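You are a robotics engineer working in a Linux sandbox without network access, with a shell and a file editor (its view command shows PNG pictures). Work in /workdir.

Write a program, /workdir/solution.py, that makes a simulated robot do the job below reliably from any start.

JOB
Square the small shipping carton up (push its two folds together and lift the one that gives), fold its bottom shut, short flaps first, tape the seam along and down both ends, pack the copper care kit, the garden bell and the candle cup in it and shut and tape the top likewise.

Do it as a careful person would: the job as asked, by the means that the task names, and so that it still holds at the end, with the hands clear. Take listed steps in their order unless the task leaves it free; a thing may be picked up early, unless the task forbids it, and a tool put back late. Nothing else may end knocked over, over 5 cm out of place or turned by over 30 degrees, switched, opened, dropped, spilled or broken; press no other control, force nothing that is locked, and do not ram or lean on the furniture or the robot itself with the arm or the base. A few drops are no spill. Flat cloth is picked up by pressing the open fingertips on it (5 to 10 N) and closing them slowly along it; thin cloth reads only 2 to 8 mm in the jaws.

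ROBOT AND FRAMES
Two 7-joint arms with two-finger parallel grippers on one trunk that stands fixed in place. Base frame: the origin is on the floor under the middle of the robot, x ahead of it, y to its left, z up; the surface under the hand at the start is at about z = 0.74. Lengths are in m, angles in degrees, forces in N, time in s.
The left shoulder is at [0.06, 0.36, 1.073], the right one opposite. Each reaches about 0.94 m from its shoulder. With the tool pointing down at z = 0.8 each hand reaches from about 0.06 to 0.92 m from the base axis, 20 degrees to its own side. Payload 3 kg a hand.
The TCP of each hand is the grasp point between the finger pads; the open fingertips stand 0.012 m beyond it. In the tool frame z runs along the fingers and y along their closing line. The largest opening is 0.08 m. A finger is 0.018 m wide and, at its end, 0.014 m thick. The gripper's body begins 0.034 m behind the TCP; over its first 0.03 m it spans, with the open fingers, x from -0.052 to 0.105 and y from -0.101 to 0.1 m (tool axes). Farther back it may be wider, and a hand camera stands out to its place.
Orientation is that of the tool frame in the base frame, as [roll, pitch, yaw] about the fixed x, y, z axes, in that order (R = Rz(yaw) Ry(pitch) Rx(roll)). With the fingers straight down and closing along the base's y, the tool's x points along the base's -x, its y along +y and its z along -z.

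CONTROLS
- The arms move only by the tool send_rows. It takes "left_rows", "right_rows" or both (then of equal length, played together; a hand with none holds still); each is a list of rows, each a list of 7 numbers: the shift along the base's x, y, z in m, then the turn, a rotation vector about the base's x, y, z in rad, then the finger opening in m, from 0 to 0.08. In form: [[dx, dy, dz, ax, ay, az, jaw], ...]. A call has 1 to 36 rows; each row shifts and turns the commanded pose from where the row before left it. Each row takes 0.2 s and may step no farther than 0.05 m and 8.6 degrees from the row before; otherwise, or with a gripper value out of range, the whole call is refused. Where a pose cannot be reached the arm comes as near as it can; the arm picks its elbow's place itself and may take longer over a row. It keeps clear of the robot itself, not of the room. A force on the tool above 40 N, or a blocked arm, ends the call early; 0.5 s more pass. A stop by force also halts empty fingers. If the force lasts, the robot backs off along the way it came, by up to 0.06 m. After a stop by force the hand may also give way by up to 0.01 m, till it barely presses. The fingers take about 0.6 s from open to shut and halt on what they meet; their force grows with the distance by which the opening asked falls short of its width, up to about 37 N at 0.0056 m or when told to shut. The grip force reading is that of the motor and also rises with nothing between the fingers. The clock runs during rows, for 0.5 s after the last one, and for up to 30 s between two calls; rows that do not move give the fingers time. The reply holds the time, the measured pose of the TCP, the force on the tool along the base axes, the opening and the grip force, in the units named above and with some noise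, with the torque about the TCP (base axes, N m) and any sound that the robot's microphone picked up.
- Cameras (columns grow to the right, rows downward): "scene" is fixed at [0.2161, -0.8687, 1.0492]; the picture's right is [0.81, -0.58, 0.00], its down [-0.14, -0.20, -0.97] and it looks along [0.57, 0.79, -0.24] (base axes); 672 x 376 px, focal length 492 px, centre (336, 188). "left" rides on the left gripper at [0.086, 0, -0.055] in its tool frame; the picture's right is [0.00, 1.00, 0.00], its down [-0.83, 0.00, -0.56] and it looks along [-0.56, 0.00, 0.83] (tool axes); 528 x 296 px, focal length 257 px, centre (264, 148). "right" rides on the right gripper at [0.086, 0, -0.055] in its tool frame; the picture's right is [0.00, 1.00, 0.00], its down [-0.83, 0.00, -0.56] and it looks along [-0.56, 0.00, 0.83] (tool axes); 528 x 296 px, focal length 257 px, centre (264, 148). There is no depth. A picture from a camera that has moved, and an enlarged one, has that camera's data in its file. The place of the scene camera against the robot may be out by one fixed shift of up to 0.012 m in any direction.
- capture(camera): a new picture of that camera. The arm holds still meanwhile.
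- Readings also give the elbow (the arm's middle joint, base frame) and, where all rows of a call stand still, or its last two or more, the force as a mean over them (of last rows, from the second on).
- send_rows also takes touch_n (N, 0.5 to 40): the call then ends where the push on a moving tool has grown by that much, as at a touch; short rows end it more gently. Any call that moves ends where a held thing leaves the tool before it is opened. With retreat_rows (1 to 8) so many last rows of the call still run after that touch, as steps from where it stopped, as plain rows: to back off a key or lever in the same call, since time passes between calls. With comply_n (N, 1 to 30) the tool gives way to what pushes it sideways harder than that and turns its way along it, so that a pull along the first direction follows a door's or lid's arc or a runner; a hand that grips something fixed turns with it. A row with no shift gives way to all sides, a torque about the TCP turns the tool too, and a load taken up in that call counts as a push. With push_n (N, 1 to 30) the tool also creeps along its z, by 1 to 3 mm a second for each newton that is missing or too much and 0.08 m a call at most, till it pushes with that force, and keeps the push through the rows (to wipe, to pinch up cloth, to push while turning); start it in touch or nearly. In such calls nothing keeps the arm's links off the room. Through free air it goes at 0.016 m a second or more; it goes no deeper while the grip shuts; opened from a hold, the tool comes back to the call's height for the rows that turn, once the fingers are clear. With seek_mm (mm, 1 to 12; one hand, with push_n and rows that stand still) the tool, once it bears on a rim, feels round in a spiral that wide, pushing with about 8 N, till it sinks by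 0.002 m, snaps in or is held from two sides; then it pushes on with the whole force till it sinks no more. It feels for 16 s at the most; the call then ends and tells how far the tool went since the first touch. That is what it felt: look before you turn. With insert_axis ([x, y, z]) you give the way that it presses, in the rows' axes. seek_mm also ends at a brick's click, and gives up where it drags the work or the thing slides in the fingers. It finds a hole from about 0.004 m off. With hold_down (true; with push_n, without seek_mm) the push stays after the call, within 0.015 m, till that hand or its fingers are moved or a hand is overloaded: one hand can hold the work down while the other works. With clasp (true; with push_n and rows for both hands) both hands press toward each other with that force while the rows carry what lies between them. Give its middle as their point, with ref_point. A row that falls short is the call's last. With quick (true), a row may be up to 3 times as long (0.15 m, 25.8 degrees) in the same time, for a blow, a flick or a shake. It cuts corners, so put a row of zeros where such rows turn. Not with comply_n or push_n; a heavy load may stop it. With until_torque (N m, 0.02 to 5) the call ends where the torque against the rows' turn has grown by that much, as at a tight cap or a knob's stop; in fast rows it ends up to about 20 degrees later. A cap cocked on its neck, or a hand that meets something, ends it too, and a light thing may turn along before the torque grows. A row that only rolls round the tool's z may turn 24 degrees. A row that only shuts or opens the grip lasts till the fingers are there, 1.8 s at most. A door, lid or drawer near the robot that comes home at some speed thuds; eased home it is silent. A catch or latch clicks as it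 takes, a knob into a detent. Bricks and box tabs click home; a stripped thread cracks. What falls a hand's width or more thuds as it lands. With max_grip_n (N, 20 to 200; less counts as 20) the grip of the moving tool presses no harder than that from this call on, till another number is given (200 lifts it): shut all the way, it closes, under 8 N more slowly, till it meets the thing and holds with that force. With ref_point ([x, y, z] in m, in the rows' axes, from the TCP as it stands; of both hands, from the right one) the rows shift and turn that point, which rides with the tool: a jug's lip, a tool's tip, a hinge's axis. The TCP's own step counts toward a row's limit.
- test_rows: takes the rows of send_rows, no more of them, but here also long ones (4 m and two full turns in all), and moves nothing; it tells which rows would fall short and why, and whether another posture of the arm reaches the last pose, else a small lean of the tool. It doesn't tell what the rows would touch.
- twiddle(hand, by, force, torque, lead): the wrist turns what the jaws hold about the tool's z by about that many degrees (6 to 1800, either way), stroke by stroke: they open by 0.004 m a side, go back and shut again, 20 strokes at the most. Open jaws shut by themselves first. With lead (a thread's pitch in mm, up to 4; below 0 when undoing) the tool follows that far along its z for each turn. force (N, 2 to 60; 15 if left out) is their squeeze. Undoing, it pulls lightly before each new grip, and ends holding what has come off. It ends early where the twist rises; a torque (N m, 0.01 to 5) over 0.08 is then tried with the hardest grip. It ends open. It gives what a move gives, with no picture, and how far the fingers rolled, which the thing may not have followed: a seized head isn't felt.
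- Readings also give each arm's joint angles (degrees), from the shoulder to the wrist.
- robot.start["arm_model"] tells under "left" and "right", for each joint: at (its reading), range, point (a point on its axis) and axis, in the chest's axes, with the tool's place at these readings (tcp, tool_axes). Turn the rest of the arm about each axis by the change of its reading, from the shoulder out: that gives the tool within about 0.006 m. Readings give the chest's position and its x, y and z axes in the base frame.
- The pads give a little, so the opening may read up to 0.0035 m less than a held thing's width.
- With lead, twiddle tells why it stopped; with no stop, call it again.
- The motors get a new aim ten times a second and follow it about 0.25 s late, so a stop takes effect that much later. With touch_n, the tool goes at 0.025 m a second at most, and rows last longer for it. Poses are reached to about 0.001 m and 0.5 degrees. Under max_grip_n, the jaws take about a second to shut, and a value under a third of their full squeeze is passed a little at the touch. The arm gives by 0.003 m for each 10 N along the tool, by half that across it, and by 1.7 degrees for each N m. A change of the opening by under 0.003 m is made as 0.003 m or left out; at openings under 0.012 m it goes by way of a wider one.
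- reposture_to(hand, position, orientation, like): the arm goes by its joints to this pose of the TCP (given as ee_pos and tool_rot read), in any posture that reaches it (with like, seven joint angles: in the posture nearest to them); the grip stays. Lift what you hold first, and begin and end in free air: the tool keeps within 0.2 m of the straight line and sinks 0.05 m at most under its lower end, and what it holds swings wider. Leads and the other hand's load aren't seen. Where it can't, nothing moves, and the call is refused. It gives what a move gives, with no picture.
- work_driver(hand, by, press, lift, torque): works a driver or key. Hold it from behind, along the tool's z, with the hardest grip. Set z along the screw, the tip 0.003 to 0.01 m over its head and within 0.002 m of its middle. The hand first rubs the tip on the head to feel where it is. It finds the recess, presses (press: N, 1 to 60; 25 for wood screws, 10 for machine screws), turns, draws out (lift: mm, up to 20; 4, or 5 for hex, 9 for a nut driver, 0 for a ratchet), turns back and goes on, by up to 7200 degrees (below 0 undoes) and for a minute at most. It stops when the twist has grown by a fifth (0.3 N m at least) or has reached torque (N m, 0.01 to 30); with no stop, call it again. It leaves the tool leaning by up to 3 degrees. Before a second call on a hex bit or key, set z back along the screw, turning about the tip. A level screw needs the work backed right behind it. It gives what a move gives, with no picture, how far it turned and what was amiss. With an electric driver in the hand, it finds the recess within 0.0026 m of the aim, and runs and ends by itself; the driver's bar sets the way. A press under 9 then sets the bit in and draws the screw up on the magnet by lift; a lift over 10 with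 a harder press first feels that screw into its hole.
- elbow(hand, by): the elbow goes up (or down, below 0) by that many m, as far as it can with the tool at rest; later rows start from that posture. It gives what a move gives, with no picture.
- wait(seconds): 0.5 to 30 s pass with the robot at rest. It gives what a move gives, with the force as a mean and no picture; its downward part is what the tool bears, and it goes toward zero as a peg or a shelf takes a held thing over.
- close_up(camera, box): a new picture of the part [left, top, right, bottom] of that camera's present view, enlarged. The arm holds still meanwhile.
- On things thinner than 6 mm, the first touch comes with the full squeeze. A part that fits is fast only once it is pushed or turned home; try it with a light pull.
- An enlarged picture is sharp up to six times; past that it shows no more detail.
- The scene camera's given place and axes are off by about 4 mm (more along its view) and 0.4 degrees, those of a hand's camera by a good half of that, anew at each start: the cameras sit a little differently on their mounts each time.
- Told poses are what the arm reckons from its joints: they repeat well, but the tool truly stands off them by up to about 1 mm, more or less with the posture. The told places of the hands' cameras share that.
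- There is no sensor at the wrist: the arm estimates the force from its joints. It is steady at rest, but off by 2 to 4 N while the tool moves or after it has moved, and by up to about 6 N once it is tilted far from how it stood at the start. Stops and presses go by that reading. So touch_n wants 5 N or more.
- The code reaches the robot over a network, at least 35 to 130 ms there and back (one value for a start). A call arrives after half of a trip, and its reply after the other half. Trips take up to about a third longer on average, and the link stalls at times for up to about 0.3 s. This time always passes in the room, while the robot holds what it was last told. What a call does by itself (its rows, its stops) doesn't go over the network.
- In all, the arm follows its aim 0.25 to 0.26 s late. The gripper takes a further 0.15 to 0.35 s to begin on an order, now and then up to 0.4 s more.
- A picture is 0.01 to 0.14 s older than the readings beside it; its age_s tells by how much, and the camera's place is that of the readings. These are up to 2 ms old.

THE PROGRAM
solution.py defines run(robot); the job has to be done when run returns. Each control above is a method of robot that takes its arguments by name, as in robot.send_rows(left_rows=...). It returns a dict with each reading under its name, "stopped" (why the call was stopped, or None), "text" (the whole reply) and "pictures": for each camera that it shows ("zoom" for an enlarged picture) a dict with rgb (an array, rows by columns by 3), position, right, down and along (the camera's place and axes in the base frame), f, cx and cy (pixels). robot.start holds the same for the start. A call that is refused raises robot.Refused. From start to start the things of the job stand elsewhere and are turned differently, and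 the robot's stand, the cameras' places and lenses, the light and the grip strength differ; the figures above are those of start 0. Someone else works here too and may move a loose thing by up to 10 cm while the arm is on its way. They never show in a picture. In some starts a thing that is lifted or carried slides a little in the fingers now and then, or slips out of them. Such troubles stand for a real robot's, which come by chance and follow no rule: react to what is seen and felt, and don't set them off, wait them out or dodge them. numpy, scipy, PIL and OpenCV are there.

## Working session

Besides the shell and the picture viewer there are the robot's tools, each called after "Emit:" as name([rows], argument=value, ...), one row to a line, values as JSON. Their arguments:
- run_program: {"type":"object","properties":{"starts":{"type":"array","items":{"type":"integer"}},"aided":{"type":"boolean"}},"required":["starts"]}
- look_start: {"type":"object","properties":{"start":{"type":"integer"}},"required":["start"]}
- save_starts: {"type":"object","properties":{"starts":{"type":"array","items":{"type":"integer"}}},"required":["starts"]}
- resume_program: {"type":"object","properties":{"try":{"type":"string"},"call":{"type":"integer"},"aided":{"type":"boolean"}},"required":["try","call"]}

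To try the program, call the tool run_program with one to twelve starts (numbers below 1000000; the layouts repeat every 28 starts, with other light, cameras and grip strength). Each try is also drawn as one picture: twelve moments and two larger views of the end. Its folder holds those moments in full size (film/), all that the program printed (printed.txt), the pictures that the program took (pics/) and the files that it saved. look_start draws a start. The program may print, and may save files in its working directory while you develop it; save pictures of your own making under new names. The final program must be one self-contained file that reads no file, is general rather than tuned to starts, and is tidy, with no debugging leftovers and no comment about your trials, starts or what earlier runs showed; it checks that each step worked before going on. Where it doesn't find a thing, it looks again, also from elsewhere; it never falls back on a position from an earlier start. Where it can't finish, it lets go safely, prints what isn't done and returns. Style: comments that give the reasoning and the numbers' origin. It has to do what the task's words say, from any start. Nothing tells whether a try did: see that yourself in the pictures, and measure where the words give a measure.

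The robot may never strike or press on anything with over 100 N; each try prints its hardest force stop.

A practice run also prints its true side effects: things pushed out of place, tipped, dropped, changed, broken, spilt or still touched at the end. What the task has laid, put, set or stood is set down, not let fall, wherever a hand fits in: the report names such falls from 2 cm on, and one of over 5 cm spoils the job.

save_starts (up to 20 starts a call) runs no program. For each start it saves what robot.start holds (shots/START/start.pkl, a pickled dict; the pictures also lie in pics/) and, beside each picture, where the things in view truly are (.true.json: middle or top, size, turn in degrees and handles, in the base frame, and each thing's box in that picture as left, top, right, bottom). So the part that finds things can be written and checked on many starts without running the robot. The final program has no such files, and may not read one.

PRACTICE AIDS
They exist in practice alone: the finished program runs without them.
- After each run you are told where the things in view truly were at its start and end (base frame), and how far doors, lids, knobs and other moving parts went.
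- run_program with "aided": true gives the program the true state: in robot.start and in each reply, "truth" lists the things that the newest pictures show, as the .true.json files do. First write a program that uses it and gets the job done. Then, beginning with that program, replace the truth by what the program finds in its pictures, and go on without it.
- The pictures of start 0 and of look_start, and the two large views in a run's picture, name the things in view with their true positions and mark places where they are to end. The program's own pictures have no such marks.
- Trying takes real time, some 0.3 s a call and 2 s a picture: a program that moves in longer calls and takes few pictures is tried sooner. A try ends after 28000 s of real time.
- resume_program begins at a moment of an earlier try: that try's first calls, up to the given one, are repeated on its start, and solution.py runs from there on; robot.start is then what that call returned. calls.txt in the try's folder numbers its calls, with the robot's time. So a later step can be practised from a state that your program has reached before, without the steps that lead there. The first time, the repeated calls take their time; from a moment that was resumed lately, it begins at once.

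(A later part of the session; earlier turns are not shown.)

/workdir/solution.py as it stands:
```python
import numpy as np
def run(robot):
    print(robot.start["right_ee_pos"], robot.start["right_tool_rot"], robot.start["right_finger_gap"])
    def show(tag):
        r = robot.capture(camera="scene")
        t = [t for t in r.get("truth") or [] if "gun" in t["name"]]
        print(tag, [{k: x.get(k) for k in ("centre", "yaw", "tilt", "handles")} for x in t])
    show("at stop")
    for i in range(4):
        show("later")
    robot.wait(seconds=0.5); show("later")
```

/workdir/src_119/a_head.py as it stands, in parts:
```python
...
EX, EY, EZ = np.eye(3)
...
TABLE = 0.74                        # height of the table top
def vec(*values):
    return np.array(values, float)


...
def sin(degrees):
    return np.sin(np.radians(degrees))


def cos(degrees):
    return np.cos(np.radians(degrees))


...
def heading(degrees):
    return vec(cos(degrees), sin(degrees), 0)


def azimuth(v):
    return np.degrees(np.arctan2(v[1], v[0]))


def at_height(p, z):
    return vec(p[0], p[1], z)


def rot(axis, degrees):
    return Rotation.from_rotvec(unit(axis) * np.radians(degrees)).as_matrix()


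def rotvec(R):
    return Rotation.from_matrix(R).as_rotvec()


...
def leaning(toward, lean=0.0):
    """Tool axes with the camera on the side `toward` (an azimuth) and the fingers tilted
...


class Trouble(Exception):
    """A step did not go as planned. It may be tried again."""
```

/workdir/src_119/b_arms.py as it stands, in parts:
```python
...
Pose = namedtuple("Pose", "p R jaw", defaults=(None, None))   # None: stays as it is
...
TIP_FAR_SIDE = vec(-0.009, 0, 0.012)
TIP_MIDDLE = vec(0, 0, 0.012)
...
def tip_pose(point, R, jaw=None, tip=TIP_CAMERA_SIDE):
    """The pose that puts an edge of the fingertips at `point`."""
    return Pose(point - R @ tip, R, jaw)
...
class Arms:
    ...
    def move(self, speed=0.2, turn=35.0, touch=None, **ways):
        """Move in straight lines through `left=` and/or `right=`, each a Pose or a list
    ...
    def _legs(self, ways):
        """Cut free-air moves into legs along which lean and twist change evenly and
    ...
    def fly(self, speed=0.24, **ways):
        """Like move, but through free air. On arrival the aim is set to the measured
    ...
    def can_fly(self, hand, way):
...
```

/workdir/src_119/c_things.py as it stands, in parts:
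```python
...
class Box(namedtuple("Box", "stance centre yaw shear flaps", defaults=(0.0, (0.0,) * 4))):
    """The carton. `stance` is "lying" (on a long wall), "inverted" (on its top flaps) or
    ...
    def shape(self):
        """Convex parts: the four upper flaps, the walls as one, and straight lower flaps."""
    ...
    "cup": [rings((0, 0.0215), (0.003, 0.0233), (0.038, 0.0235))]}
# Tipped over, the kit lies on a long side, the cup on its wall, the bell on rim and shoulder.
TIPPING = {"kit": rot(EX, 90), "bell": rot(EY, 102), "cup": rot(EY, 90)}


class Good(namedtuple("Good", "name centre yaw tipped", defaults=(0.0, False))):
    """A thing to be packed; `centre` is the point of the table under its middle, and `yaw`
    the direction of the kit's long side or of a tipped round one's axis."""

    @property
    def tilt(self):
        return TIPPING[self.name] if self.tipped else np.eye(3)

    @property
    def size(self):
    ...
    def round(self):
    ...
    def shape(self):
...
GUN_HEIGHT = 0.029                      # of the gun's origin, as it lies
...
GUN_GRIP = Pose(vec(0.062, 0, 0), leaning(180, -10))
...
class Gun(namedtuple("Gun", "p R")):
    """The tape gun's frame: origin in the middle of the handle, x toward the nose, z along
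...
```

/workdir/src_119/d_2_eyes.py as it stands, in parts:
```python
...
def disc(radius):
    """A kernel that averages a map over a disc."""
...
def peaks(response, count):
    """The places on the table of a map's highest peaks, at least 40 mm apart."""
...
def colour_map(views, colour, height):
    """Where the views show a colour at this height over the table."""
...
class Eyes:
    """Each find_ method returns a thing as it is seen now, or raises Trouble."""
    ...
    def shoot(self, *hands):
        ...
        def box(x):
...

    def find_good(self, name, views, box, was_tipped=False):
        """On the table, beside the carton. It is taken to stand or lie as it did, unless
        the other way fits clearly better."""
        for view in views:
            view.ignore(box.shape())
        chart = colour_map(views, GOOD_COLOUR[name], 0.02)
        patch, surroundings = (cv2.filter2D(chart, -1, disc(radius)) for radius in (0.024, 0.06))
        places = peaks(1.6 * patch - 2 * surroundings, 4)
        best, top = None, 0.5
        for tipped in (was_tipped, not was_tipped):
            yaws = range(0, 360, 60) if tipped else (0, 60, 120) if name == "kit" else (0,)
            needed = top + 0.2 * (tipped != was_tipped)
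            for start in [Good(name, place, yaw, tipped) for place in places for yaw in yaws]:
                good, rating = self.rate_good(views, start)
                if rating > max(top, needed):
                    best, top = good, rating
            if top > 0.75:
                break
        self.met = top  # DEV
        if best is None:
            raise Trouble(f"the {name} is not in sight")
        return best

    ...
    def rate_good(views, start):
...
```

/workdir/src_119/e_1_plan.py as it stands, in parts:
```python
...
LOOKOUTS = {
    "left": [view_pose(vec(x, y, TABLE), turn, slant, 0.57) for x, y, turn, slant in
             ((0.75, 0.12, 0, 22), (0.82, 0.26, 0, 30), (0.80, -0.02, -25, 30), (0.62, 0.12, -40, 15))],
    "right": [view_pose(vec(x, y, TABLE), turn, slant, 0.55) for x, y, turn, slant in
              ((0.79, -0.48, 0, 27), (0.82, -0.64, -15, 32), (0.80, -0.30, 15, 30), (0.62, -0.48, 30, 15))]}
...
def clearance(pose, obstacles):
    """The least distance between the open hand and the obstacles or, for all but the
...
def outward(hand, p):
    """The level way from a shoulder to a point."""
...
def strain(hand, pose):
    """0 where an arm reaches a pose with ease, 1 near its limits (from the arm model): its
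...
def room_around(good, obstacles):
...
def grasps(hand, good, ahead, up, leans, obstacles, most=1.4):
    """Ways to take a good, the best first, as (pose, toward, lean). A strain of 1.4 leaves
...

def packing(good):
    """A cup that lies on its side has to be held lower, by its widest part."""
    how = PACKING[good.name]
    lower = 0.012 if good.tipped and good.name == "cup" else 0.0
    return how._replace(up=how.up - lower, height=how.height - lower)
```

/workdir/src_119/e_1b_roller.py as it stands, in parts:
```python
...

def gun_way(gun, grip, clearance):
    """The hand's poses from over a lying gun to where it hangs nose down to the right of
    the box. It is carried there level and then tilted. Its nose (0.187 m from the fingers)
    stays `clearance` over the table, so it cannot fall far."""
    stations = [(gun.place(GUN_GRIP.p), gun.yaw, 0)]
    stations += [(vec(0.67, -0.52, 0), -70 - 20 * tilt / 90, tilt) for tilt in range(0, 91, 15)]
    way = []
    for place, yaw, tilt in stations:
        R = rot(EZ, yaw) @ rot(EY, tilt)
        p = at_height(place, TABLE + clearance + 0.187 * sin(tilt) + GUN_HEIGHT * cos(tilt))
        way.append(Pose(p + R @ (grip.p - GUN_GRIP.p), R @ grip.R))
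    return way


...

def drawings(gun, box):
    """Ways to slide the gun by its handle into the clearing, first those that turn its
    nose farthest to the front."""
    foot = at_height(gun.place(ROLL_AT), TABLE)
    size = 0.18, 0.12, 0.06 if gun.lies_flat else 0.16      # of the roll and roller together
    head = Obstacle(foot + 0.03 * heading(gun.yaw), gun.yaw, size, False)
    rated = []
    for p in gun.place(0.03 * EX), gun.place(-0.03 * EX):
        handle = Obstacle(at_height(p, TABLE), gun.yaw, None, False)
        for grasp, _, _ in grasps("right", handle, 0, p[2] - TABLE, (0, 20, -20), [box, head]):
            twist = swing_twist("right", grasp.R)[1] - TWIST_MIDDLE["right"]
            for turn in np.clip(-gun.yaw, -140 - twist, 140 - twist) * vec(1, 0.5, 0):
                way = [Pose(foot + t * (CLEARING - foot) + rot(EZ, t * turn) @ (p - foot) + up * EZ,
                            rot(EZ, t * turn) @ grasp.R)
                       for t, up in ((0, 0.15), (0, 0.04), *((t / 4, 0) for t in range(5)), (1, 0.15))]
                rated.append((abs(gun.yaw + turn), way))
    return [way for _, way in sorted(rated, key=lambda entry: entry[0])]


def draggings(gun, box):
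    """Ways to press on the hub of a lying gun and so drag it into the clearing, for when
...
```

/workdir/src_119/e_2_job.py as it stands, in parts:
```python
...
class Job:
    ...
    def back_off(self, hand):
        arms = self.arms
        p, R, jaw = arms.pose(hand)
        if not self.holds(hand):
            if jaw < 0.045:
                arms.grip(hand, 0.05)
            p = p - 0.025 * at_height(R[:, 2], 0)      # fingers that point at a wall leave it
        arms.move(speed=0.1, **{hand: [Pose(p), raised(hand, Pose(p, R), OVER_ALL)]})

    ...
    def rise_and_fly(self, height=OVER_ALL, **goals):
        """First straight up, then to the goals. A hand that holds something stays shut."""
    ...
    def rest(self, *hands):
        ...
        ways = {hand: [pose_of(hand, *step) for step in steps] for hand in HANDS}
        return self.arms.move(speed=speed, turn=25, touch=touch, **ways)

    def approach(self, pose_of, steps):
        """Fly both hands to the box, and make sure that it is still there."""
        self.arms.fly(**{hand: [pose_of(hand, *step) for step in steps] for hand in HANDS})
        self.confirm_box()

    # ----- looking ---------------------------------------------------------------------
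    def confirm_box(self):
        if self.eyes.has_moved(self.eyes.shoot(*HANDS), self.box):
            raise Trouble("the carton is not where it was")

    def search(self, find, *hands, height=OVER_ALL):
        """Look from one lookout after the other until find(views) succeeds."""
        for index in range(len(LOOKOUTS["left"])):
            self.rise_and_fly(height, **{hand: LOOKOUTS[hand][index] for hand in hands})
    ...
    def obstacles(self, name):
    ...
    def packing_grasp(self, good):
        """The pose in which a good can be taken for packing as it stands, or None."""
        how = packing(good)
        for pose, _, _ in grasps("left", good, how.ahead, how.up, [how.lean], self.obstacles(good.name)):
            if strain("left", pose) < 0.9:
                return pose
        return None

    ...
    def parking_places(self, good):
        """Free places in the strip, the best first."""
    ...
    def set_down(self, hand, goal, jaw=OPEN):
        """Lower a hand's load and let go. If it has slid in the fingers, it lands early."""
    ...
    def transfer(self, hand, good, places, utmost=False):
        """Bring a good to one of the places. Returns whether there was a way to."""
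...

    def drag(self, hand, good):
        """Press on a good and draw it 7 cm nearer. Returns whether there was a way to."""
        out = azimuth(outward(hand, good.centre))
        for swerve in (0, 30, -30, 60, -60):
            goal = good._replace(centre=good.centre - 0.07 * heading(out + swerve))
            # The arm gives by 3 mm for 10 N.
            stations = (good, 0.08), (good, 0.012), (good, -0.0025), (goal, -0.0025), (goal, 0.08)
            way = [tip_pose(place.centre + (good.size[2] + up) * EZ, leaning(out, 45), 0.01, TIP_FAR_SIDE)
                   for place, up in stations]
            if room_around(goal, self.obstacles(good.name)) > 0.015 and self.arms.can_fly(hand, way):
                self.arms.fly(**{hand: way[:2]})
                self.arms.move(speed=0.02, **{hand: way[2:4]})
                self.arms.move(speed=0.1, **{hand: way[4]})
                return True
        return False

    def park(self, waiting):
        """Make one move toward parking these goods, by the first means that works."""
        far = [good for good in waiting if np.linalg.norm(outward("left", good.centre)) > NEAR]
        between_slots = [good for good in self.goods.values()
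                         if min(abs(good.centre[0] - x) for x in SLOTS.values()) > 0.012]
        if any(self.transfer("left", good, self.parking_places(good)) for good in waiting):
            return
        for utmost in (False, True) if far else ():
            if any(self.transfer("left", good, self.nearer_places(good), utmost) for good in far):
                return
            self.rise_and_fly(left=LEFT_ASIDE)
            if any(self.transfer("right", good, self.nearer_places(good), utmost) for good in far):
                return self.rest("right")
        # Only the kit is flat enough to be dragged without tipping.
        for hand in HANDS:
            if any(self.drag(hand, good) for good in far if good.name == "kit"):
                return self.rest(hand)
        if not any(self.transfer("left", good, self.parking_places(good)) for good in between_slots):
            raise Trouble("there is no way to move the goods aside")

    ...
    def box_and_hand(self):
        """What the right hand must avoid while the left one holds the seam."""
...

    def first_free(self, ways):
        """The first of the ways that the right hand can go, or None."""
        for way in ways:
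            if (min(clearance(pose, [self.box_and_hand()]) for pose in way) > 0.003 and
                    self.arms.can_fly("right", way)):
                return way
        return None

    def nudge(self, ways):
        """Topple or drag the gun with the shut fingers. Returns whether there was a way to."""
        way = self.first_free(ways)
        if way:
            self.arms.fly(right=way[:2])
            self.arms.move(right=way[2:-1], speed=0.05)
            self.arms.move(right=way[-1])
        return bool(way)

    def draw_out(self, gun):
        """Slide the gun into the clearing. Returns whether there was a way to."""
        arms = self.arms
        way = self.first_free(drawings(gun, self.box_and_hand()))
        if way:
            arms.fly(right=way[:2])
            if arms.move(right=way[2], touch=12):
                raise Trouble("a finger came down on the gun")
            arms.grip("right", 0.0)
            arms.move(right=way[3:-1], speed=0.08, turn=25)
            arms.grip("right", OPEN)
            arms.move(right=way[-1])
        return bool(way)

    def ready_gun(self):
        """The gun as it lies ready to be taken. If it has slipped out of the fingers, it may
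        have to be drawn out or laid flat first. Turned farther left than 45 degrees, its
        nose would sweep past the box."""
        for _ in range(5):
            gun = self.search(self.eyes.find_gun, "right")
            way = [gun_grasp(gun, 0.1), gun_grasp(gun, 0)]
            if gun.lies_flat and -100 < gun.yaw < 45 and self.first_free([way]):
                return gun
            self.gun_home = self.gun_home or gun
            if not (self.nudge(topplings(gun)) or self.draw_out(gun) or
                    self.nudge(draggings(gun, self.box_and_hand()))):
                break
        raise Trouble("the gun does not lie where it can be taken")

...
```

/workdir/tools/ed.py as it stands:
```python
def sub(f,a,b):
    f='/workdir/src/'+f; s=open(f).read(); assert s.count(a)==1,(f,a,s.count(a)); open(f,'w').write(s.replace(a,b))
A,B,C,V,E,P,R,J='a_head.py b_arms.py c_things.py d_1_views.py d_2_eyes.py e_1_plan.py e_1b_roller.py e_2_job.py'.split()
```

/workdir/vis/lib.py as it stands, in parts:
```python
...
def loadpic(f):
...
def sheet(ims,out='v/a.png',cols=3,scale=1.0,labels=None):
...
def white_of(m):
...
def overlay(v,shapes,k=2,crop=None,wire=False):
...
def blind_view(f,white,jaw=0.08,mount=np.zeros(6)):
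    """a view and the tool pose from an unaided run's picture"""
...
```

Emit:
resume_program(try="120_start194", call=372, aided=true)

```text
start 194: the program ran to its end; ended at 654 s after 7 calls; force stops 0; side effects: ship carton back top is still touched; ship carton front top is still touched; ship gun is still touched; picture: runs/122_start194/film.png
truly, at the start (base frame, m): copper care kit middle [0.605, 0.007, 0.756], turned 9.0 degrees; small shipping carton inside top [0.672, -0.269, 0.818], turned -90.0 degrees; garden bell middle [0.713, 0.052, 0.765], turned 152.0 degrees; candle cup middle [0.714, -0.079, 0.759], turned 115.0 degrees; small shipping carton back bottom flap middle [0.627, -0.418, 0.751], turned to 0.0 degrees (shut 90.0, open 0.0); small shipping carton front bottom flap middle [0.628, -0.268, 0.742], turned to 0.0 degrees (shut 90.0, open 0.0); small shipping carton right bottom flap middle [0.631, -0.453, 0.744], turned to -0.0 degrees (shut 90.0, open 0.0); small shipping carton left bottom flap middle [0.632, -0.233, 0.748], turned to 0.0 degrees (shut 90.0, open 0.0); small shipping carton back wall middle [0.721, -0.419, 0.751], turned to 178.0 degrees (shut 90.0, open 0.0); narrow gold wing middle [0.66, 0.765, 0.774], turned -90.0 degrees; small shipping carton right wall middle [0.721, -0.454, 0.744], turned to 2.0 degrees (shut 90.0, open 0.0); small shipping carton left wall middle [0.722, -0.234, 0.748], turned to 2.0 degrees (shut 90.0, open 0.0)
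truly, at the end (base frame, m): small shipping carton middle [0.677, -0.024, 0.797], turned 0.0 degrees; small shipping carton left top flap middle [0.606, -0.099, 0.846], turned to 94.0 degrees (shut 90.0, open 0.0); red tape gun middle [0.688, -0.52, 0.946], turned 141.0 degrees; small shipping carton left wall middle [0.568, -0.101, 0.797], turned to 87.4 degrees (shut 90.0, open 0.0); small shipping carton front top flap middle [0.677, -0.062, 0.853], turned to 90.4 degrees (shut 90.0, open 0.0); small shipping carton back top flap middle [0.683, -0.139, 0.853], turned to 90.4 degrees (shut 90.0, open 0.0); small shipping carton back wall middle [0.684, -0.177, 0.797], turned to 92.6 degrees (shut 90.0, open 0.0); small shipping carton right top flap middle [0.754, -0.102, 0.846], turned to 94.7 degrees (shut 90.0, open 0.0); small shipping carton right wall middle [0.792, -0.101, 0.797], turned to 87.4 degrees (shut 90.0, open 0.0)
truly, parts that move: small shipping carton back bottom flap turns from 90 (shut) to 0 (open) degrees: 0 at the start, 0 to 0 on the way, 0 at the end; small shipping carton front bottom flap turns from 90 (shut) to 0 (open) degrees: 0 at the start, 0 to 0 on the way, 0 at the end; small shipping carton right bottom flap turns from 90 (shut) to 0 (open) degrees: -0 at the start, -0 to -0 on the way, -0 at the end; small shipping carton left bottom flap turns from 90 (shut) to 0 (open) degrees: 0 at the start, 0 to 0 on the way, 0 at the end; small shipping carton back wall turns from 90 (shut) to 0 (open) degrees: 178 at the start, 92.6 to 178 on the way, 92.6 at the end; small shipping carton right wall turns from 90 (shut) to 0 (open) degrees: 2 at the start, 2 to 87.4 on the way, 87.4 at the end; small shipping carton left wall turns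 from 90 (shut) to 0 (open) degrees: 2 at the start, 2 to 87.4 on the way, 87.4 at the end; small shipping carton left top flap turns from 90 (shut) to 0 (open) degrees: 94 at the start, 94 to 94 on the way, 94 at the end
[0.6712, -0.5202, 0.9767] [-179.2, -80.3, 89.3] 0.0219
at stop [{'centre': [0.688, -0.52, 0.946], 'yaw': 142.0, 'tilt': 90, 'handles': [[0.671, -0.521, 1.04]]}]
later [{'centre': [0.688, -0.52, 0.946], 'yaw': 146.0, 'tilt': 90, 'handles': [[0.671, -0.521, 1.04]]}]
later [{'centre': [0.688, -0.52, 0.946], 'yaw': 145.0, 'tilt': 90, 'handles': [[0.671, -0.521, 1.04]]}]
later [{'centre': [0.688, -0.52, 0.946], 'yaw': 143.0, 'tilt': 90, 'handles': [[0.671, -0.521, 1.04]]}]
later [{'centre': [0.688, -0.52, 0.946], 'yaw': 142.0, 'tilt': 90, 'handles': [[0.671, -0.521, 1.04]]}]
later [{'centre': [0.688, -0.52, 0.946], 'yaw': 141.0, 'tilt': 90, 'handles': [[0.671, -0.521, 1.04]]}]
```

```bash
cd /workdir && ls runs/122_start194/pics | grep png; python3 - <<'EOF'
exec(open('vis/lib.py').read())
fs=sorted(glob.glob('runs/122_start194/pics/*scene.png'))
sheet([loadpic(f)['rgb'][60:,250:] for f in fs],cols=3)
EOF
```

```text
420_scene.png
421_scene.png
422_scene.png
423_scene.png
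424_scene.png
426_scene.png
```

View /workdir/v/a.png

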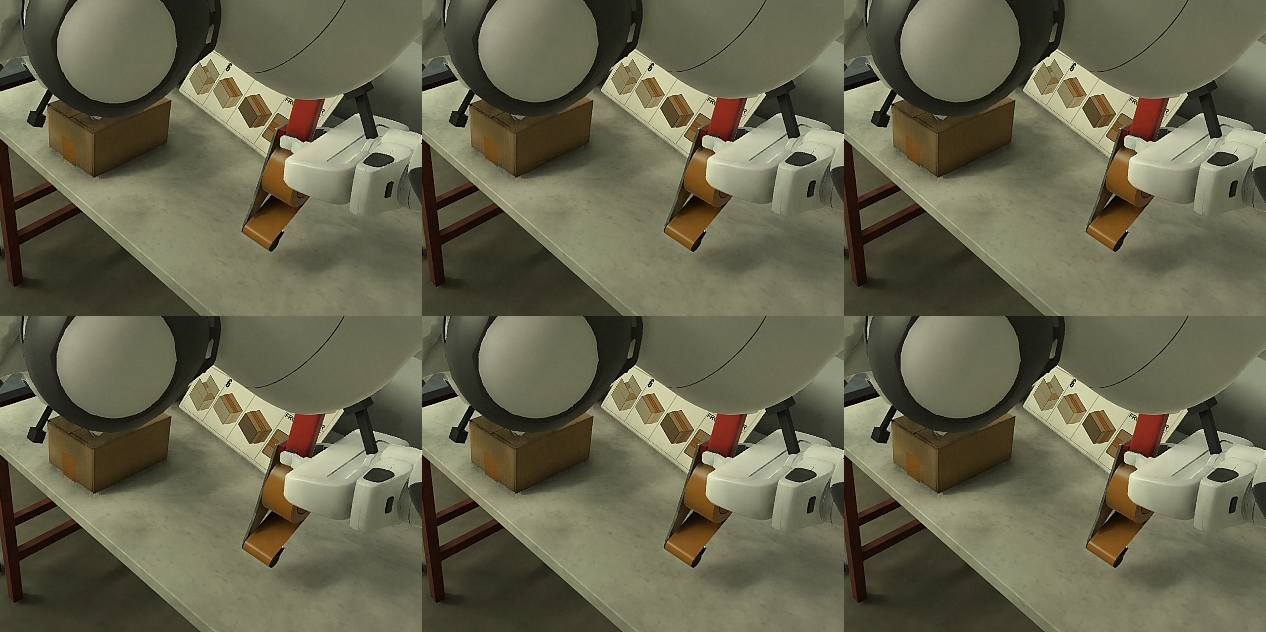

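```bash
cd /workdir && cat > /tmp/e2.py <<'EOF'
exec(open('/workdir/tools/ed.py').read())
sub(C,'''# Tipped over, the kit lies on a long side, the cup on its wall, the bell on rim and shoulder.
TIPPING = {"kit": rot(EX, 90), "bell": rot(EY, 102), "cup": rot(EY, 90)}


class Good(namedtuple("Good", "name centre yaw tipped", defaults=(0.0, False))):
    """A thing to be packed; `centre` is the point of the table under its middle, and `yaw`
    the direction of the kit's long side or of a tipped round one's axis."""

    @property
    def tilt(self):
        return TIPPING[self.name] if self.tipped else np.eye(3)
''','''# After a fall the kit can lie on a long side or stand on end, the cup lie on its wall, and
# the bell on rim and shoulder.
TIPPING = {"kit": {"side": rot(EX, 90), "end": rot(EY, 90)},
           "bell": {"side": rot(EY, 102)}, "cup": {"side": rot(EY, 90)}}


class Good(namedtuple("Good", "name centre yaw tipped", defaults=(0.0, None))):
    """A thing to be packed; `centre` is the point of the table under its middle, and `yaw`
    the direction of the kit's long side or of a tipped round one's axis."""

    @property
    def tilt(self):
        return TIPPING[self.name].get(self.tipped, np.eye(3))
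''')
sub(E,'''was_tipped=False):
        """On the table, beside the carton. It is taken to stand or lie as it did, unless
        the other way fits clearly better."""''','''was_tipped=None):
        """On the table, beside the carton. It is taken to stand or lie as it did, unless
        another way fits clearly better."""''')
sub(E,'''        for tipped in (was_tipped, not was_tipped):
''','''        for tipped in sorted([None, *TIPPING[name]], key=lambda way: way != was_tipped):
''')
EOF
python3 /tmp/e2.py; cat > vis/q191.py <<'EOF'
exec(open('vis/lib.py').read())
fs=sorted(glob.glob('runs/120_start191/pics/*_left.png'))
white=white_of(loadpic(fs[1]))
E=Eyes(None,None); box=Box('upright',vec(0.676,-0.1,TABLE),0.0,-2.6,(0,0,-60,-60))
ims=[];lab=[]
for f in fs[-9:]:
    v,p=blind_view(f,white); t=time.time()
    try: g=E.find_good('kit',[v],box); print(f[-12:],g,E.met,time.time()-t); ims.append(overlay(v,{'blue':g.shape()},1))
    except Trouble as e: print(f[-12:],e,time.time()-t); ims.append(v.picture['rgb'])
    lab.append(f[-12:])
sheet(ims,cols=3,labels=lab,scale=0.8)
EOF
python3 vis/q191.py
```

```text
362_left.png the kit is not in sight 0.008896827697753906
364_left.png the kit is not in sight 0.6307070255279541
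366_left.png the kit is not in sight 0.006928920745849609
372_left.png the kit is not in sight 0.0066835880279541016
375_left.png Good(name='kit', centre=array([0.63 , 0.393, 0.74 ]), yaw=np.float64(-73.09962819845862), tipped='end') 0.8541666666666666 0.4062206745147705
377_left.png the kit is not in sight 0.41707396507263184
379_left.png the kit is not in sight 0.006878376007080078
381_left.png the kit is not in sight 0.6200039386749268
383_left.png the kit is not in sight 0.007086992263793945
```

View /workdir/v/a.png

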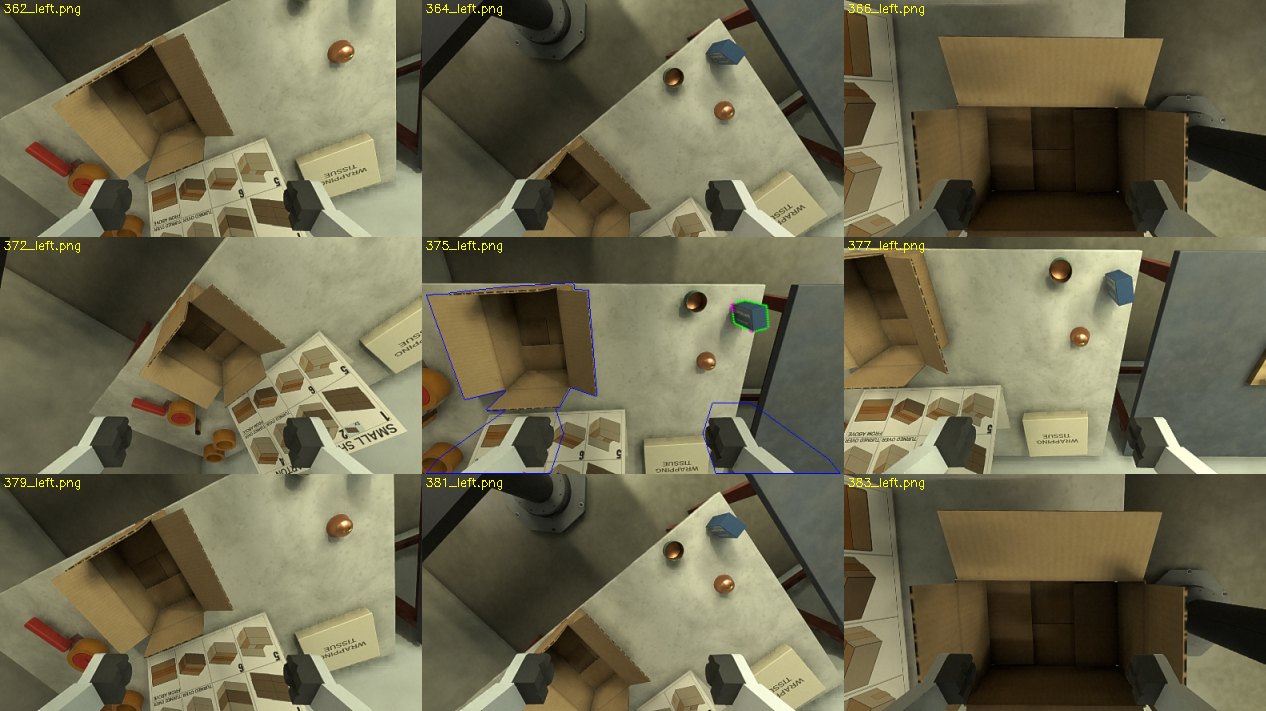

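```bash
cd /workdir && cat > vis/q191b.py <<'EOF'
exec(open('vis/lib.py').read())
fs=sorted(glob.glob('runs/120_start191/pics/*_left.png'))
white=white_of(loadpic(fs[1]))
E=Eyes(None,None)
for n in (375,377,381):
    v,p=blind_view(f'runs/120_start191/pics/{n}_left.png',white)
    for h in (0.02,0.045):
        chart=colour_map([v],'blue',h); patch,sur=(cv2.filter2D(chart,-1,disc(r)) for r in (0.024,0.06)); pl=peaks(1.6*patch-2*sur,4)
        print(n,h,[p[:2] for p in pl],[[round(E.rate_good([v],Good('kit',p,y,'end'))[1],2) for y in (0,60,120)] for p in pl])
    print('  true start',[round(E.rate_good([v],Good('kit',vec(0.626,0.396,TABLE),y,'end'))[1],2) for y in (0,60,120)])
EOF
python3 vis/q191b.py
```

```text
375 0.02 [array([0.648, 0.434]), array([0.624, 0.398])] [[0.85, 0.83, 0.83], [0.51, 0.77, 0.83]]
375 0.045 [array([0.632, 0.41 ]), array([0.62, 0.37])] [[0.77, 0.83, 0.83], [0.85, 0.83, 0.83]]
  true start [0.55, 0.88, 0.85]
377 0.02 [array([0.632, 0.41 ]), array([0.672, 0.422])] [[0.23, 0.23, 0.65], [0.63, 0.65, 0.65]]
377 0.045 [array([0.628, 0.402]), array([0.668, 0.414])] [[0.63, 0.23, 0.65], [0.23, 0.59, 0.65]]
  true start [0.65, 0.65, 0.65]
381 0.02 [array([0.632, 0.41 ]), array([0.668, 0.43 ]), array([0.6  , 0.382])] [[0.65, 0.59, 0.59], [0.65, 0.65, 0.59], [0.65, 0.65, 0.59]]
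381 0.045 [array([0.628, 0.402]), array([0.596, 0.374]), array([0.664, 0.422])] [[0.65, 0.59, 0.59], [0.65, 0.65, 0.59], [0.65, 0.65, 0.59]]
  true start [0.65, 0.34, 0.65]
```

```bash
cd /workdir && cat > /tmp/e3.py <<'EOF'
exec(open('/workdir/tools/ed.py').read())
sub(E,'''            needed = top + 0.2 * (tipped != was_tipped)
''','''            needed = top if tipped == was_tipped else top + 0.2 if best else 0.6
''')
sub(P,'''def packing(good):''','''def draggings(hand, good, obstacles):
    """Ways to press on a good and draw it 7 cm nearer. The arm gives by 3 mm for 10 N."""
    out = azimuth(outward(hand, good.centre))
    for swerve in (0, 30, -30, 60, -60):
        goal = good._replace(centre=good.centre - 0.07 * heading(out + swerve))
        stations = (good, 0.08), (good, 0.012), (good, -0.0025), (goal, -0.0025), (goal, 0.08)
        if room_around(goal, obstacles) > 0.015:
            yield [tip_pose(place.centre + (good.size[2] + up) * EZ, leaning(out, 45), 0.01, TIP_FAR_SIDE)
                   for place, up in stations]


def topplings(hand, kit, obstacles):
    """Ways to push over a kit that stands on end: away from the table's edges, and to where
    it has most room. The fingers pass over the other goods."""
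    fallen = [Good("kit", kit.centre + 0.065 * heading(yaw), yaw) for yaw in kit.yaw + vec(0, 90, 180, 270)]
    inward = sorted(fallen, key=lambda good: np.linalg.norm(good.centre - vec(0.69, 0.15, TABLE)))[:2]
    for good in sorted(inward, key=lambda good: -min(room_around(good, obstacles), 0.01)):
        for lean in (10, 35):
            R = leaning(azimuth(outward(hand, kit.centre)), lean)
            yield [tip_pose(kit.centre + ahead * heading(good.yaw) + up * EZ, R, 0.01, TIP_MIDDLE)
                   for ahead, up in ((-0.055, 0.17), (-0.055, 0.08), (0.01, 0.082), (0.01, 0.17))]


def packing(good):''')
s=open('/workdir/src/'+J).read()
a=s.index('    def drag(self, hand, good):'); b=s.index('    def park(self, waiting):')
s=s[:a]+s[b:]
a=s.index('    def first_free(self, ways):'); b=s.index('    def draw_out(self, gun):')
s=s[:a]+s[b:]
open('/workdir/src/'+J,'w').write(s)
sub(J,'''    # ----- looking -----''','''    def first_free(self, hand, ways, obstacles):
        """The first of the ways that a hand can go, or None."""
        for way in ways:
            if min(clearance(pose, obstacles) for pose in way) > 0.003 and self.arms.can_fly(hand, way):
                return way
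        return None

    def nudge(self, hand, ways, obstacles):
        """Topple or drag a thing with the shut fingers. Returns whether there was a way to."""
        way = self.first_free(hand, ways, obstacles)
        if way:
            self.arms.fly(**{hand: way[:2]})
            self.arms.move(speed=0.03, **{hand: way[2:-1]})
            self.arms.move(speed=0.1, **{hand: way[-1]})
        return bool(way)

    # ----- looking -----''')
EOF
python3 /tmp/e3.py; grep -n "first_free\|nudge\|self.drag\|topplings\|draggings" src/*.py
```

```text
src/e_1_plan.py:148:def draggings(hand, good, obstacles):
src/e_1_plan.py:159:def topplings(hand, kit, obstacles):
src/e_1b_roller.py:27:def topplings(gun):
src/e_1b_roller.py:59:def draggings(gun, box):
src/e_2_job.py:125:    def first_free(self, hand, ways, obstacles):
src/e_2_job.py:132:    def nudge(self, hand, ways, obstacles):
src/e_2_job.py:134:        way = self.first_free(hand, ways, obstacles)
src/e_2_job.py:308:            if any(self.drag(hand, good) for good in far if good.name == "kit"):
src/e_2_job.py:602:        into the short flaps' way, so they are then nudged out to 20 degrees."""
src/e_2_job.py:688:        way = self.first_free(drawings(gun, self.box_and_hand()))
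src/e_2_job.py:706:            if gun.lies_flat and -100 < gun.yaw < 45 and self.first_free([way]):
src/e_2_job.py:709:            if not (self.nudge(topplings(gun)) or self.draw_out(gun) or
src/e_2_job.py:710:                    self.nudge(draggings(gun, self.box_and_hand()))):
```

```bash
cd /workdir && cat > /tmp/e4.py <<'EOF'
exec(open('/workdir/tools/ed.py').read())
sub(P,'def draggings(hand, good, obstacles):\n    """Ways to press on a good and draw it 7 cm nearer. The arm gives by 3 mm for 10 N."""','def kit_draggings(hand, good, obstacles):\n    """Ways to press on the kit and draw it 7 cm nearer. The arm gives by 3 mm for 10 N."""')
sub(P,'def topplings(hand, kit','def kit_topplings(hand, kit')
sub(R,'def topplings(gun):','def gun_topplings(gun):')
sub(R,'def draggings(gun, box):','def gun_draggings(gun, box):')
sub(R,'def drawings(gun, box):','def gun_drawings(gun, box):')
sub(J,'''if any(self.drag(hand, good) for good in far if good.name == "kit"):''','''if any(self.nudge(hand, kit_draggings(hand, good, self.obstacles("kit")), [])
                   for good in far if good.name == "kit"):''')
sub(J,'''        if any(self.transfer("left", good, self.parking_places(good)) for good in waiting):
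            return
        for utmost''','''        for kit in (good for good in waiting if good.tipped == "end"):
            others = self.obstacles("kit")
            if not any(self.nudge(hand, kit_topplings(hand, kit, others), others) for hand in ["left"]):
                raise Trouble("the kit stands on end out of reach")
            return
        if any(self.transfer("left", good, self.parking_places(good)) for good in waiting):
            return
        for utmost''')
sub(J,'''        how = packing(good)
        for pose, _, _ in grasps("left", good, how.ahead, how.up, [how.lean], self.obstacles(good.name)):
            if strain("left", pose) < 0.9:''','''        how = packing(good)
        for pose, _, _ in grasps("left", good, how.ahead, how.up, [how.lean], self.obstacles(good.name)):
            if strain("left", pose) < 0.9 and good.tipped != "end":''')
sub(J,'self.first_free(drawings(gun, self.box_and_hand()))','self.first_free("right", gun_drawings(gun, box), [box])')
sub(J,'''        arms = self.arms
        way = self.first_free("right", gun_drawings''','''        arms, box = self.arms, self.box_and_hand()
        way = self.first_free("right", gun_drawings''')
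sub(J,'''        for _ in range(5):
            gun = self.search(self.eyes.find_gun, "right")''','''        box = self.box_and_hand()
        for _ in range(5):
            gun = self.search(self.eyes.find_gun, "right")''')
sub(J,'self.first_free([way]):','self.first_free("right", [way], [box]):')
sub(J,'''            if not (self.nudge(topplings(gun)) or self.draw_out(gun) or
                    self.nudge(draggings(gun, self.box_and_hand()))):''','''            if not (self.nudge("right", gun_topplings(gun), [box]) or self.draw_out(gun) or
                    self.nudge("right", gun_draggings(gun, box), [box])):''')
sub(R,'''def gun_way(gun, grip, clearance):''','''def gun_way(gun, grip, clearance, last=90):''')
sub(R,'''    stations += [(vec(0.67, -0.52, 0), -70 - 20 * tilt / 90, tilt) for tilt in range(0, 91, 15)]''','''    stations += [(vec(0.67, -0.52, 0), -70 - 20 * tilt / last, tilt) for tilt in range(0, last + 1, 15)]''')
sub(R,'GUN_HEIGHT * cos(tilt))','GUN_HEIGHT * abs(cos(tilt)))')
sub(J,'''    def ready_gun(self):''','''    def flip_gun(self, gun):
        """Turn a gun that lies on its hub over its nose, until it leans 45 degrees the other
        way, and let it sink off the fingers. Returns whether there was a way to."""
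        arms, grip = self.arms, Pose(vec(0.05, 0, 0.004), leaning(0, 33))
        level = Gun(gun.p, rot(EZ, gun.yaw))
        down = [Pose(level.place(grip.p) + up * EZ, level.R @ grip.R, 0.05) for up in (0.12, 0.04, 0)]
        over = gun_way(level, grip, 0.025, 135)
        goal = Pose(over[-1].p - 0.025 * EZ, over[-1].R)
        away = [Pose(goal.p + vec(0, -0.15, up), goal.R) for up in (0, 0.12)]
        if not self.first_free("right", [down + over + [goal] + away], [self.box_and_hand()]):
            return False
        self.close_on_gun(down)
        arms.move(right=over[0], speed=0.06)
        arms.fly(right=over[1:])
        self.set_down("right", goal)
        arms.move(right=away, speed=0.06)
        return True

    def close_on_gun(self, way):
        """Come down on the handle by a way of three poses."""
        self.arms.fly(right=way[:2])
        if self.arms.move(right=way[2], touch=12):
            raise Trouble("a finger came down on the gun")
        self.arms.grip("right", 0.0)

    def ready_gun(self):''')
sub(J,'''            arms.fly(right=way[:2])
            if arms.move(right=way[2], touch=12):
                raise Trouble("a finger came down on the gun")
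            arms.grip("right", 0.0)
''','''            self.close_on_gun(way[:3])
''')
EOF
python3 /tmp/e4.py; cat > ex/t16.py <<'EOF'
def experiment(job, spy):
    A = job.arms; spy.step = '6 tape'
    def look():
        job.rise_and_fly(right=LOOKOUTS['right'][0]); job.eyes.shoot('right')
        t = spy.truth['red tape gun']; print({q: t[q] for q in ('centre', 'yaw', 'tilt', 'handles')})
        for k in (1, 2, 3): job.rise_and_fly(right=LOOKOUTS['right'][k]); job.eyes.shoot('right')
        d = vec(*t['centre']) - vec(*t['handles'][0])
        return Gun(vec(*t['handles'][0]), rot(EZ, t['yaw']))
    for k in range(DEV.get('flips', 2)):
        gun = look()
        print(job.flip_gun(gun)); spy.capture(camera='scene')
        job.rest('right')
    look()
EOF
python3 tools/build.py from=114_start160:6 exp=ex/t16.py
```

```text
resume 114_start160 call 112
```

Emit:
resume_program(try="114_start160", call=112, aided=true)

```text
start 160: the program ran to its end; ended at 242 s after 30 calls; force stops 0; side effects: none; picture: runs/123_start160/film.png
truly, at the start (base frame, m): small shipping carton middle [0.69, -0.075, 0.742], turned -90.0 degrees; copper care kit middle [0.715, 0.345, 0.756], turned 86.0 degrees; small shipping carton inside top [0.64, -0.075, 0.818], turned -90.0 degrees; garden bell middle [0.826, 0.197, 0.765], turned -48.0 degrees; candle cup middle [0.55, 0.226, 0.759], turned -122.0 degrees; small shipping carton back bottom flap middle [0.596, -0.225, 0.751], turned to 0.0 degrees (shut 90.0, open 0.0); small shipping carton right bottom flap middle [0.6, -0.26, 0.744], turned to -0.0 degrees (shut 90.0, open 0.0); small shipping carton front bottom flap middle [0.596, -0.075, 0.742], turned to 0.0 degrees (shut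 90.0, open 0.0); small shipping carton left bottom flap middle [0.6, -0.04, 0.748], turned to 0.0 degrees (shut 90.0, open 0.0); small shipping carton back wall middle [0.69, -0.225, 0.751], turned to 178.0 degrees (shut 90.0, open 0.0); small shipping carton right wall middle [0.69, -0.26, 0.744], turned to 2.0 degrees (shut 90.0, open 0.0); small shipping carton left wall middle [0.69, -0.04, 0.748], turned to 2.0 degrees (shut 90.0, open 0.0); small shipping carton back top flap middle [0.784, -0.225, 0.751], turned to 0.0 degrees (shut 90.0, open 0.0); small shipping carton right top flap middle [0.78, -0.26, 0.744], turned to -0.0 degrees (shut 90.0, open 0.0); small shipping carton front top flap middle [0.784, -0.075, 0.742], turned to 0.0 degrees (shut 90.0, open 0.0); small shipping carton left top flap middle [0.78, -0.04, 0.748], turned to 0.0 degrees (shut 90.0, open 0.0)
truly, at the end (base frame, m): small shipping carton middle [0.684, -0.024, 0.871], turned -179.0 degrees; copper care kit middle [0.715, 0.345, 0.756], turned 86.0 degrees; garden bell middle [0.778, 0.229, 0.765], turned -47.0 degrees; candle cup middle [0.55, 0.226, 0.759], turned -122.0 degrees; small shipping carton front bottom flap middle [0.684, -0.054, 0.95], turned to 52.9 degrees (shut 90.0, open 0.0); small shipping carton right bottom flap middle [0.608, -0.103, 0.919], turned to 95.8 degrees (shut 90.0, open 0.0); small shipping carton back bottom flap middle [0.679, -0.147, 0.95], turned to 52.7 degrees (shut 90.0, open 0.0); small shipping carton right wall middle [0.57, -0.102, 0.871], turned to 87.4 degrees (shut 90.0, open 0.0); small shipping carton left bottom flap middle [0.755, -0.098, 0.921], turned to 93.0 degrees (shut 90.0, open 0.0); small shipping carton back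 wall middle [0.679, -0.177, 0.871], turned to 92.6 degrees (shut 90.0, open 0.0)
truly, parts that move: small shipping carton back bottom flap turns from 90 (shut) to 0 (open) degrees: 0 at the start, -4.1 to 89.8 on the way, 52.7 at the end; small shipping carton right bottom flap turns from 90 (shut) to 0 (open) degrees: -0 at the start, -0 to 161.7 on the way, 95.8 at the end; small shipping carton front bottom flap turns from 90 (shut) to 0 (open) degrees: 0 at the start, 0 to 90.2 on the way, 52.9 at the end; small shipping carton left bottom flap turns from 90 (shut) to 0 (open) degrees: 0 at the start, 0 to 156.6 on the way, 93 at the end; small shipping carton back wall turns from 90 (shut) to 0 (open) degrees: 178 at the start, 50.7 to 178 on the way, 92.6 at the end; small shipping carton right wall turns from 90 (shut) to 0 (open) degrees: 2 at the start, 2 to 129.3 on the way, 87.4 at the end; small shipping carton left wall turns from 90 (shut) to 0 (open) degrees: 2 at the start, 2 to 129.3 on the way, 87.4 at the end; small shipping carton back top flap turns from 90 (shut) to 0 (open) degrees: 0 at the start, 0 to 5 on the way, 0.3 at the end
{'centre': [0.724, -0.506, 0.769], 'yaw': 10.0, 'tilt': 0, 'handles': [[0.635, -0.539, 0.769]]}
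False
{'centre': [0.724, -0.506, 0.769], 'yaw': 10.0, 'tilt': 0, 'handles': [[0.635, -0.539, 0.769]]}
False
{'centre': [0.724, -0.506, 0.769], 'yaw': 10.0, 'tilt': 0, 'handles': [[0.635, -0.539, 0.769]]}
ok 16 calls 142
```

```bash
cd /workdir && cat runs/123*/log.txt | cut -c1-230 | tail -40
```

```text
113 [212]  R p(0.619 -0.480 1.165) F(1 -1 -0) g80.0 q(-9 6 -3 95 -1 85 -12) 
115 [214]  R p(0.619 -0.586 1.149) F(0 0 0) g80.0 q(-14 9 -8 96 1 78 -8) 
117 [216]  R p(0.613 -0.350 1.155) F(-0 -0 -0) g80.0 q(-2 1 3 104 -1 79 -14) 
119 [219]  R p(0.551 -0.519 1.191) F(0 -0 -2) g80.0 q(-9 0 -4 99 -13 94 -42) 
123 [221] rest:1352 R p(0.536 -0.272 1.202) F(0 -1 1) g80.0 q(3 -16 6 118 5 75 -43) 
124 [224]  R p(0.618 -0.480 1.165) F(1 -0 -0) g80.0 q(-8 6 -3 96 -1 85 -12) 
126 [226]  R p(0.620 -0.586 1.149) F(-0 -0 0) g80.0 q(-14 9 -9 95 1 78 -8) 
128 [228]  R p(0.613 -0.349 1.156) F(0 -1 1) g80.0 q(-2 1 3 104 -1 79 -13) 
130 [230]  R p(0.551 -0.520 1.191) F(1 -0 -1) g80.0 q(-9 1 -4 98 -12 95 -42) 
134 [233] rest:1352 R p(0.536 -0.272 1.201) F(0 -1 1) g80.0 q(3 -17 5 118 5 74 -43) 
135 [236]  R p(0.618 -0.480 1.165) F(0 -1 0) g80.0 q(-8 6 -4 96 -1 85 -12) 
137 [238]  R p(0.619 -0.586 1.149) F(-0 -0 -0) g80.0 q(-14 9 -9 95 1 78 -8) 
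139 [240]  R p(0.614 -0.350 1.155) F(0 -1 0) g80.0 q(-1 1 3 104 -1 79 -13) 
141 [242]  R p(0.551 -0.520 1.191) F(0 0 0) g80.0 q(-8 1 -4 98 -13 95 -42) 
```

```bash
cd /workdir && cat > ex/t17.py <<'EOF'
def experiment(job, spy):
    A = job.arms; spy.step = '6 tape'
    job.rise_and_fly(right=LOOKOUTS['right'][0])
    gun = Gun(vec(0.635, -0.539, 0.769), rot(EZ, 10))
    def test(way):
        rows, now = [], A.aim['right']
        for pose in A._legs({'right': way})['right']:
            rows.append([*map(float, np.r_[pose.p - now.p, rotvec(pose.R @ now.R.T)]), OPEN]); now = pose
        try: return len(rows), spy.test_rows(right_rows=rows)['text'][:330].replace('\n', ' ')
        except spy.Refused as e: return e
    grip = Pose(vec(0.05, 0, 0.004), leaning(0, 33))
    down = [Pose(gun.place(grip.p) + up * EZ, gun.R @ grip.R, 0.05) for up in (0.12, 0.04, 0)]
    for place, y0, y1 in (((0.67, -0.52), -70, -90), ((0.67, -0.52), -110, -110), ((0.72, -0.42), -120, -120), ((0.62, -0.45), -90, -90), ((0.75, -0.52), -135, -135)):
        way = []
        for tilt in range(0, 136, 15):
            R = rot(EZ, y0 + (y1 - y0) * tilt / 135) @ rot(EY, tilt)
            p = vec(*place, TABLE + 0.025 * (tilt < 135) + 0.187 * sin(tilt) + GUN_HEIGHT * abs(cos(tilt)))
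            way.append(Pose(p + R @ (grip.p - GUN_GRIP.p), R @ grip.R))
        print(place, y0, y1, [round(clearance(p, [job.box_and_hand()]), 3) for p in down + way][2::3], test(down + way))
EOF
python3 tools/build.py from=114_start160:6 exp=ex/t17.py
```

```text
resume 114_start160 call 112
```

Emit:
resume_program(try="114_start160", call=112, aided=true)

```text
start 160: the program ran to its end; ended at 213 s after 6 calls; force stops 0; side effects: none; picture: runs/124_start160/film.png
truly, at the start (base frame, m): small shipping carton middle [0.69, -0.075, 0.742], turned -90.0 degrees; copper care kit middle [0.715, 0.345, 0.756], turned 86.0 degrees; small shipping carton inside top [0.64, -0.075, 0.818], turned -90.0 degrees; garden bell middle [0.826, 0.197, 0.765], turned -48.0 degrees; candle cup middle [0.55, 0.226, 0.759], turned -122.0 degrees; small shipping carton back bottom flap middle [0.596, -0.225, 0.751], turned to 0.0 degrees (shut 90.0, open 0.0); small shipping carton right bottom flap middle [0.6, -0.26, 0.744], turned to -0.0 degrees (shut 90.0, open 0.0); small shipping carton front bottom flap middle [0.596, -0.075, 0.742], turned to 0.0 degrees (shut 90.0, open 0.0); small shipping carton left bottom flap middle [0.6, -0.04, 0.748], turned to 0.0 degrees (shut 90.0, open 0.0); small shipping carton back wall middle [0.69, -0.225, 0.751], turned to 178.0 degrees (shut 90.0, open 0.0); small shipping carton right wall middle [0.69, -0.26, 0.744], turned to 2.0 degrees (shut 90.0, open 0.0); small shipping carton left wall middle [0.69, -0.04, 0.748], turned to 2.0 degrees (shut 90.0, open 0.0); small shipping carton back top flap middle [0.784, -0.225, 0.751], turned to 0.0 degrees (shut 90.0, open 0.0); small shipping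 carton right top flap middle [0.78, -0.26, 0.744], turned to -0.0 degrees (shut 90.0, open 0.0); small shipping carton front top flap middle [0.784, -0.075, 0.742], turned to 0.0 degrees (shut 90.0, open 0.0); small shipping carton left top flap middle [0.78, -0.04, 0.748], turned to 0.0 degrees (shut 90.0, open 0.0)
truly, at the end (base frame, m): small shipping carton middle [0.684, -0.024, 0.871], turned -179.0 degrees; copper care kit middle [0.715, 0.345, 0.756], turned 86.0 degrees; garden bell middle [0.778, 0.229, 0.765], turned -47.0 degrees; candle cup middle [0.55, 0.226, 0.759], turned -122.0 degrees; small shipping carton front bottom flap middle [0.684, -0.054, 0.95], turned to 52.9 degrees (shut 90.0, open 0.0); small shipping carton right bottom flap middle [0.608, -0.103, 0.919], turned to 95.8 degrees (shut 90.0, open 0.0); small shipping carton back bottom flap middle [0.679, -0.147, 0.95], turned to 52.7 degrees (shut 90.0, open 0.0); small shipping carton right wall middle [0.57, -0.102, 0.871], turned to 87.4 degrees (shut 90.0, open 0.0); small shipping carton left bottom flap middle [0.755, -0.098, 0.921], turned to 93.0 degrees (shut 90.0, open 0.0); red tape gun middle [0.724, -0.506, 0.769], turned 10.0 degrees; small shipping carton back wall middle [0.679, -0.177, 0.871], turned to 92.6 degrees (shut 90.0, open 0.0)
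truly, parts that move: small shipping carton back bottom flap turns from 90 (shut) to 0 (open) degrees: 0 at the start, 0 to 52.7 on the way, 52.7 at the end; small shipping carton right bottom flap turns from 90 (shut) to 0 (open) degrees: -0 at the start, -0 to 95.8 on the way, 95.8 at the end; small shipping carton front bottom flap turns from 90 (shut) to 0 (open) degrees: 0 at the start, 0 to 52.9 on the way, 52.9 at the end; small shipping carton left bottom flap turns from 90 (shut) to 0 (open) degrees: 0 at the start, 0 to 93 on the way, 93 at the end; small shipping carton back wall turns from 90 (shut) to 0 (open) degrees: 178 at the start, 92.6 to 178 on the way, 92.6 at the end; small shipping carton right wall turns from 90 (shut) to 0 (open) degrees: 2 at the start, 2 to 87.4 on the way, 87.4 at the end; small shipping carton left wall turns from 90 (shut) to 0 (open) degrees: 2 at the start, 2 to 2 on the way, 2 at the end; small shipping carton back top flap turns from 90 (shut) to 0 (open) degrees: 0 at the start, 0 to 0 on the way, 0 at the end
(0.67, -0.52) -70 -90 [np.float64(0.048), np.float64(0.186), np.float64(0.185), np.float64(0.099)] (20, 'every row is in reach')
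(0.67, -0.52) -110 -110 [np.float64(0.048), np.float64(0.186), np.float64(0.185), np.float64(0.099)] (21, 'every row is in reach')
(0.72, -0.42) -120 -120 [np.float64(0.048), np.float64(0.141), np.float64(0.183), np.float64(0.099)] (21, 'every row is in reach')
(0.62, -0.45) -90 -90 [np.float64(0.048), np.float64(0.186), np.float64(0.185), np.float64(0.099)] (21, 'every row is in reach')
(0.75, -0.52) -135 -135 [np.float64(0.048), np.float64(0.12), np.float64(0.173), np.float64(0.099)] (22, 'every row is in reach')
ok 16 calls 118
```

```bash
cd /workdir && cat > /tmp/e5.py <<'EOF'
exec(open('/workdir/tools/ed.py').read())
s=open('/workdir/src/'+R).read()
a=s.index('def gun_way('); b=s.index('def gun_topplings')
s=s[:a]+'''def gun_way(gun, grip, clearance, place=vec(0.67, -0.52, 0), yaws=(-70, -90), last=90):
    """The hand's poses from over a lying gun to where it hangs nose down to the right of
    the box. It is carried there level and then tilted. Its nose (0.187 m from the fingers)
    stays `clearance` over the table, so it cannot fall far."""
    stations = [(gun.place(GUN_GRIP.p), gun.yaw, 0)]
    stations += [(place, np.interp(tilt, (0, last), yaws), tilt) for tilt in range(0, last + 1, 15)]
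    way = []
    for place, yaw, tilt in stations:
        R = rot(EZ, yaw) @ rot(EY, tilt)
        p = at_height(place, TABLE + clearance + 0.187 * sin(tilt) + GUN_HEIGHT * abs(cos(tilt)))
        way.append(Pose(p + R @ (grip.p - GUN_GRIP.p), R @ grip.R))
    return way


'''+s[b:]
open('/workdir/src/'+R,'w').write(s)
sub(J,'gun_way(level, grip, 0.025, 135)','gun_way(level, grip, 0.025, vec(0.73, -0.52, 0), (-135, -135), 135)')
sub(J,'away = [Pose(goal.p + vec(0, -0.15, up), goal.R) for up in (0, 0.12)]','away = [Pose(goal.p + 0.14 * heading(-135) + up * EZ, goal.R) for up in (0, 0.12)]')
EOF
python3 /tmp/e5.py; python3 tools/build.py from=114_start160:6 exp=ex/t16.py
```

```text
resume 114_start160 call 112
```

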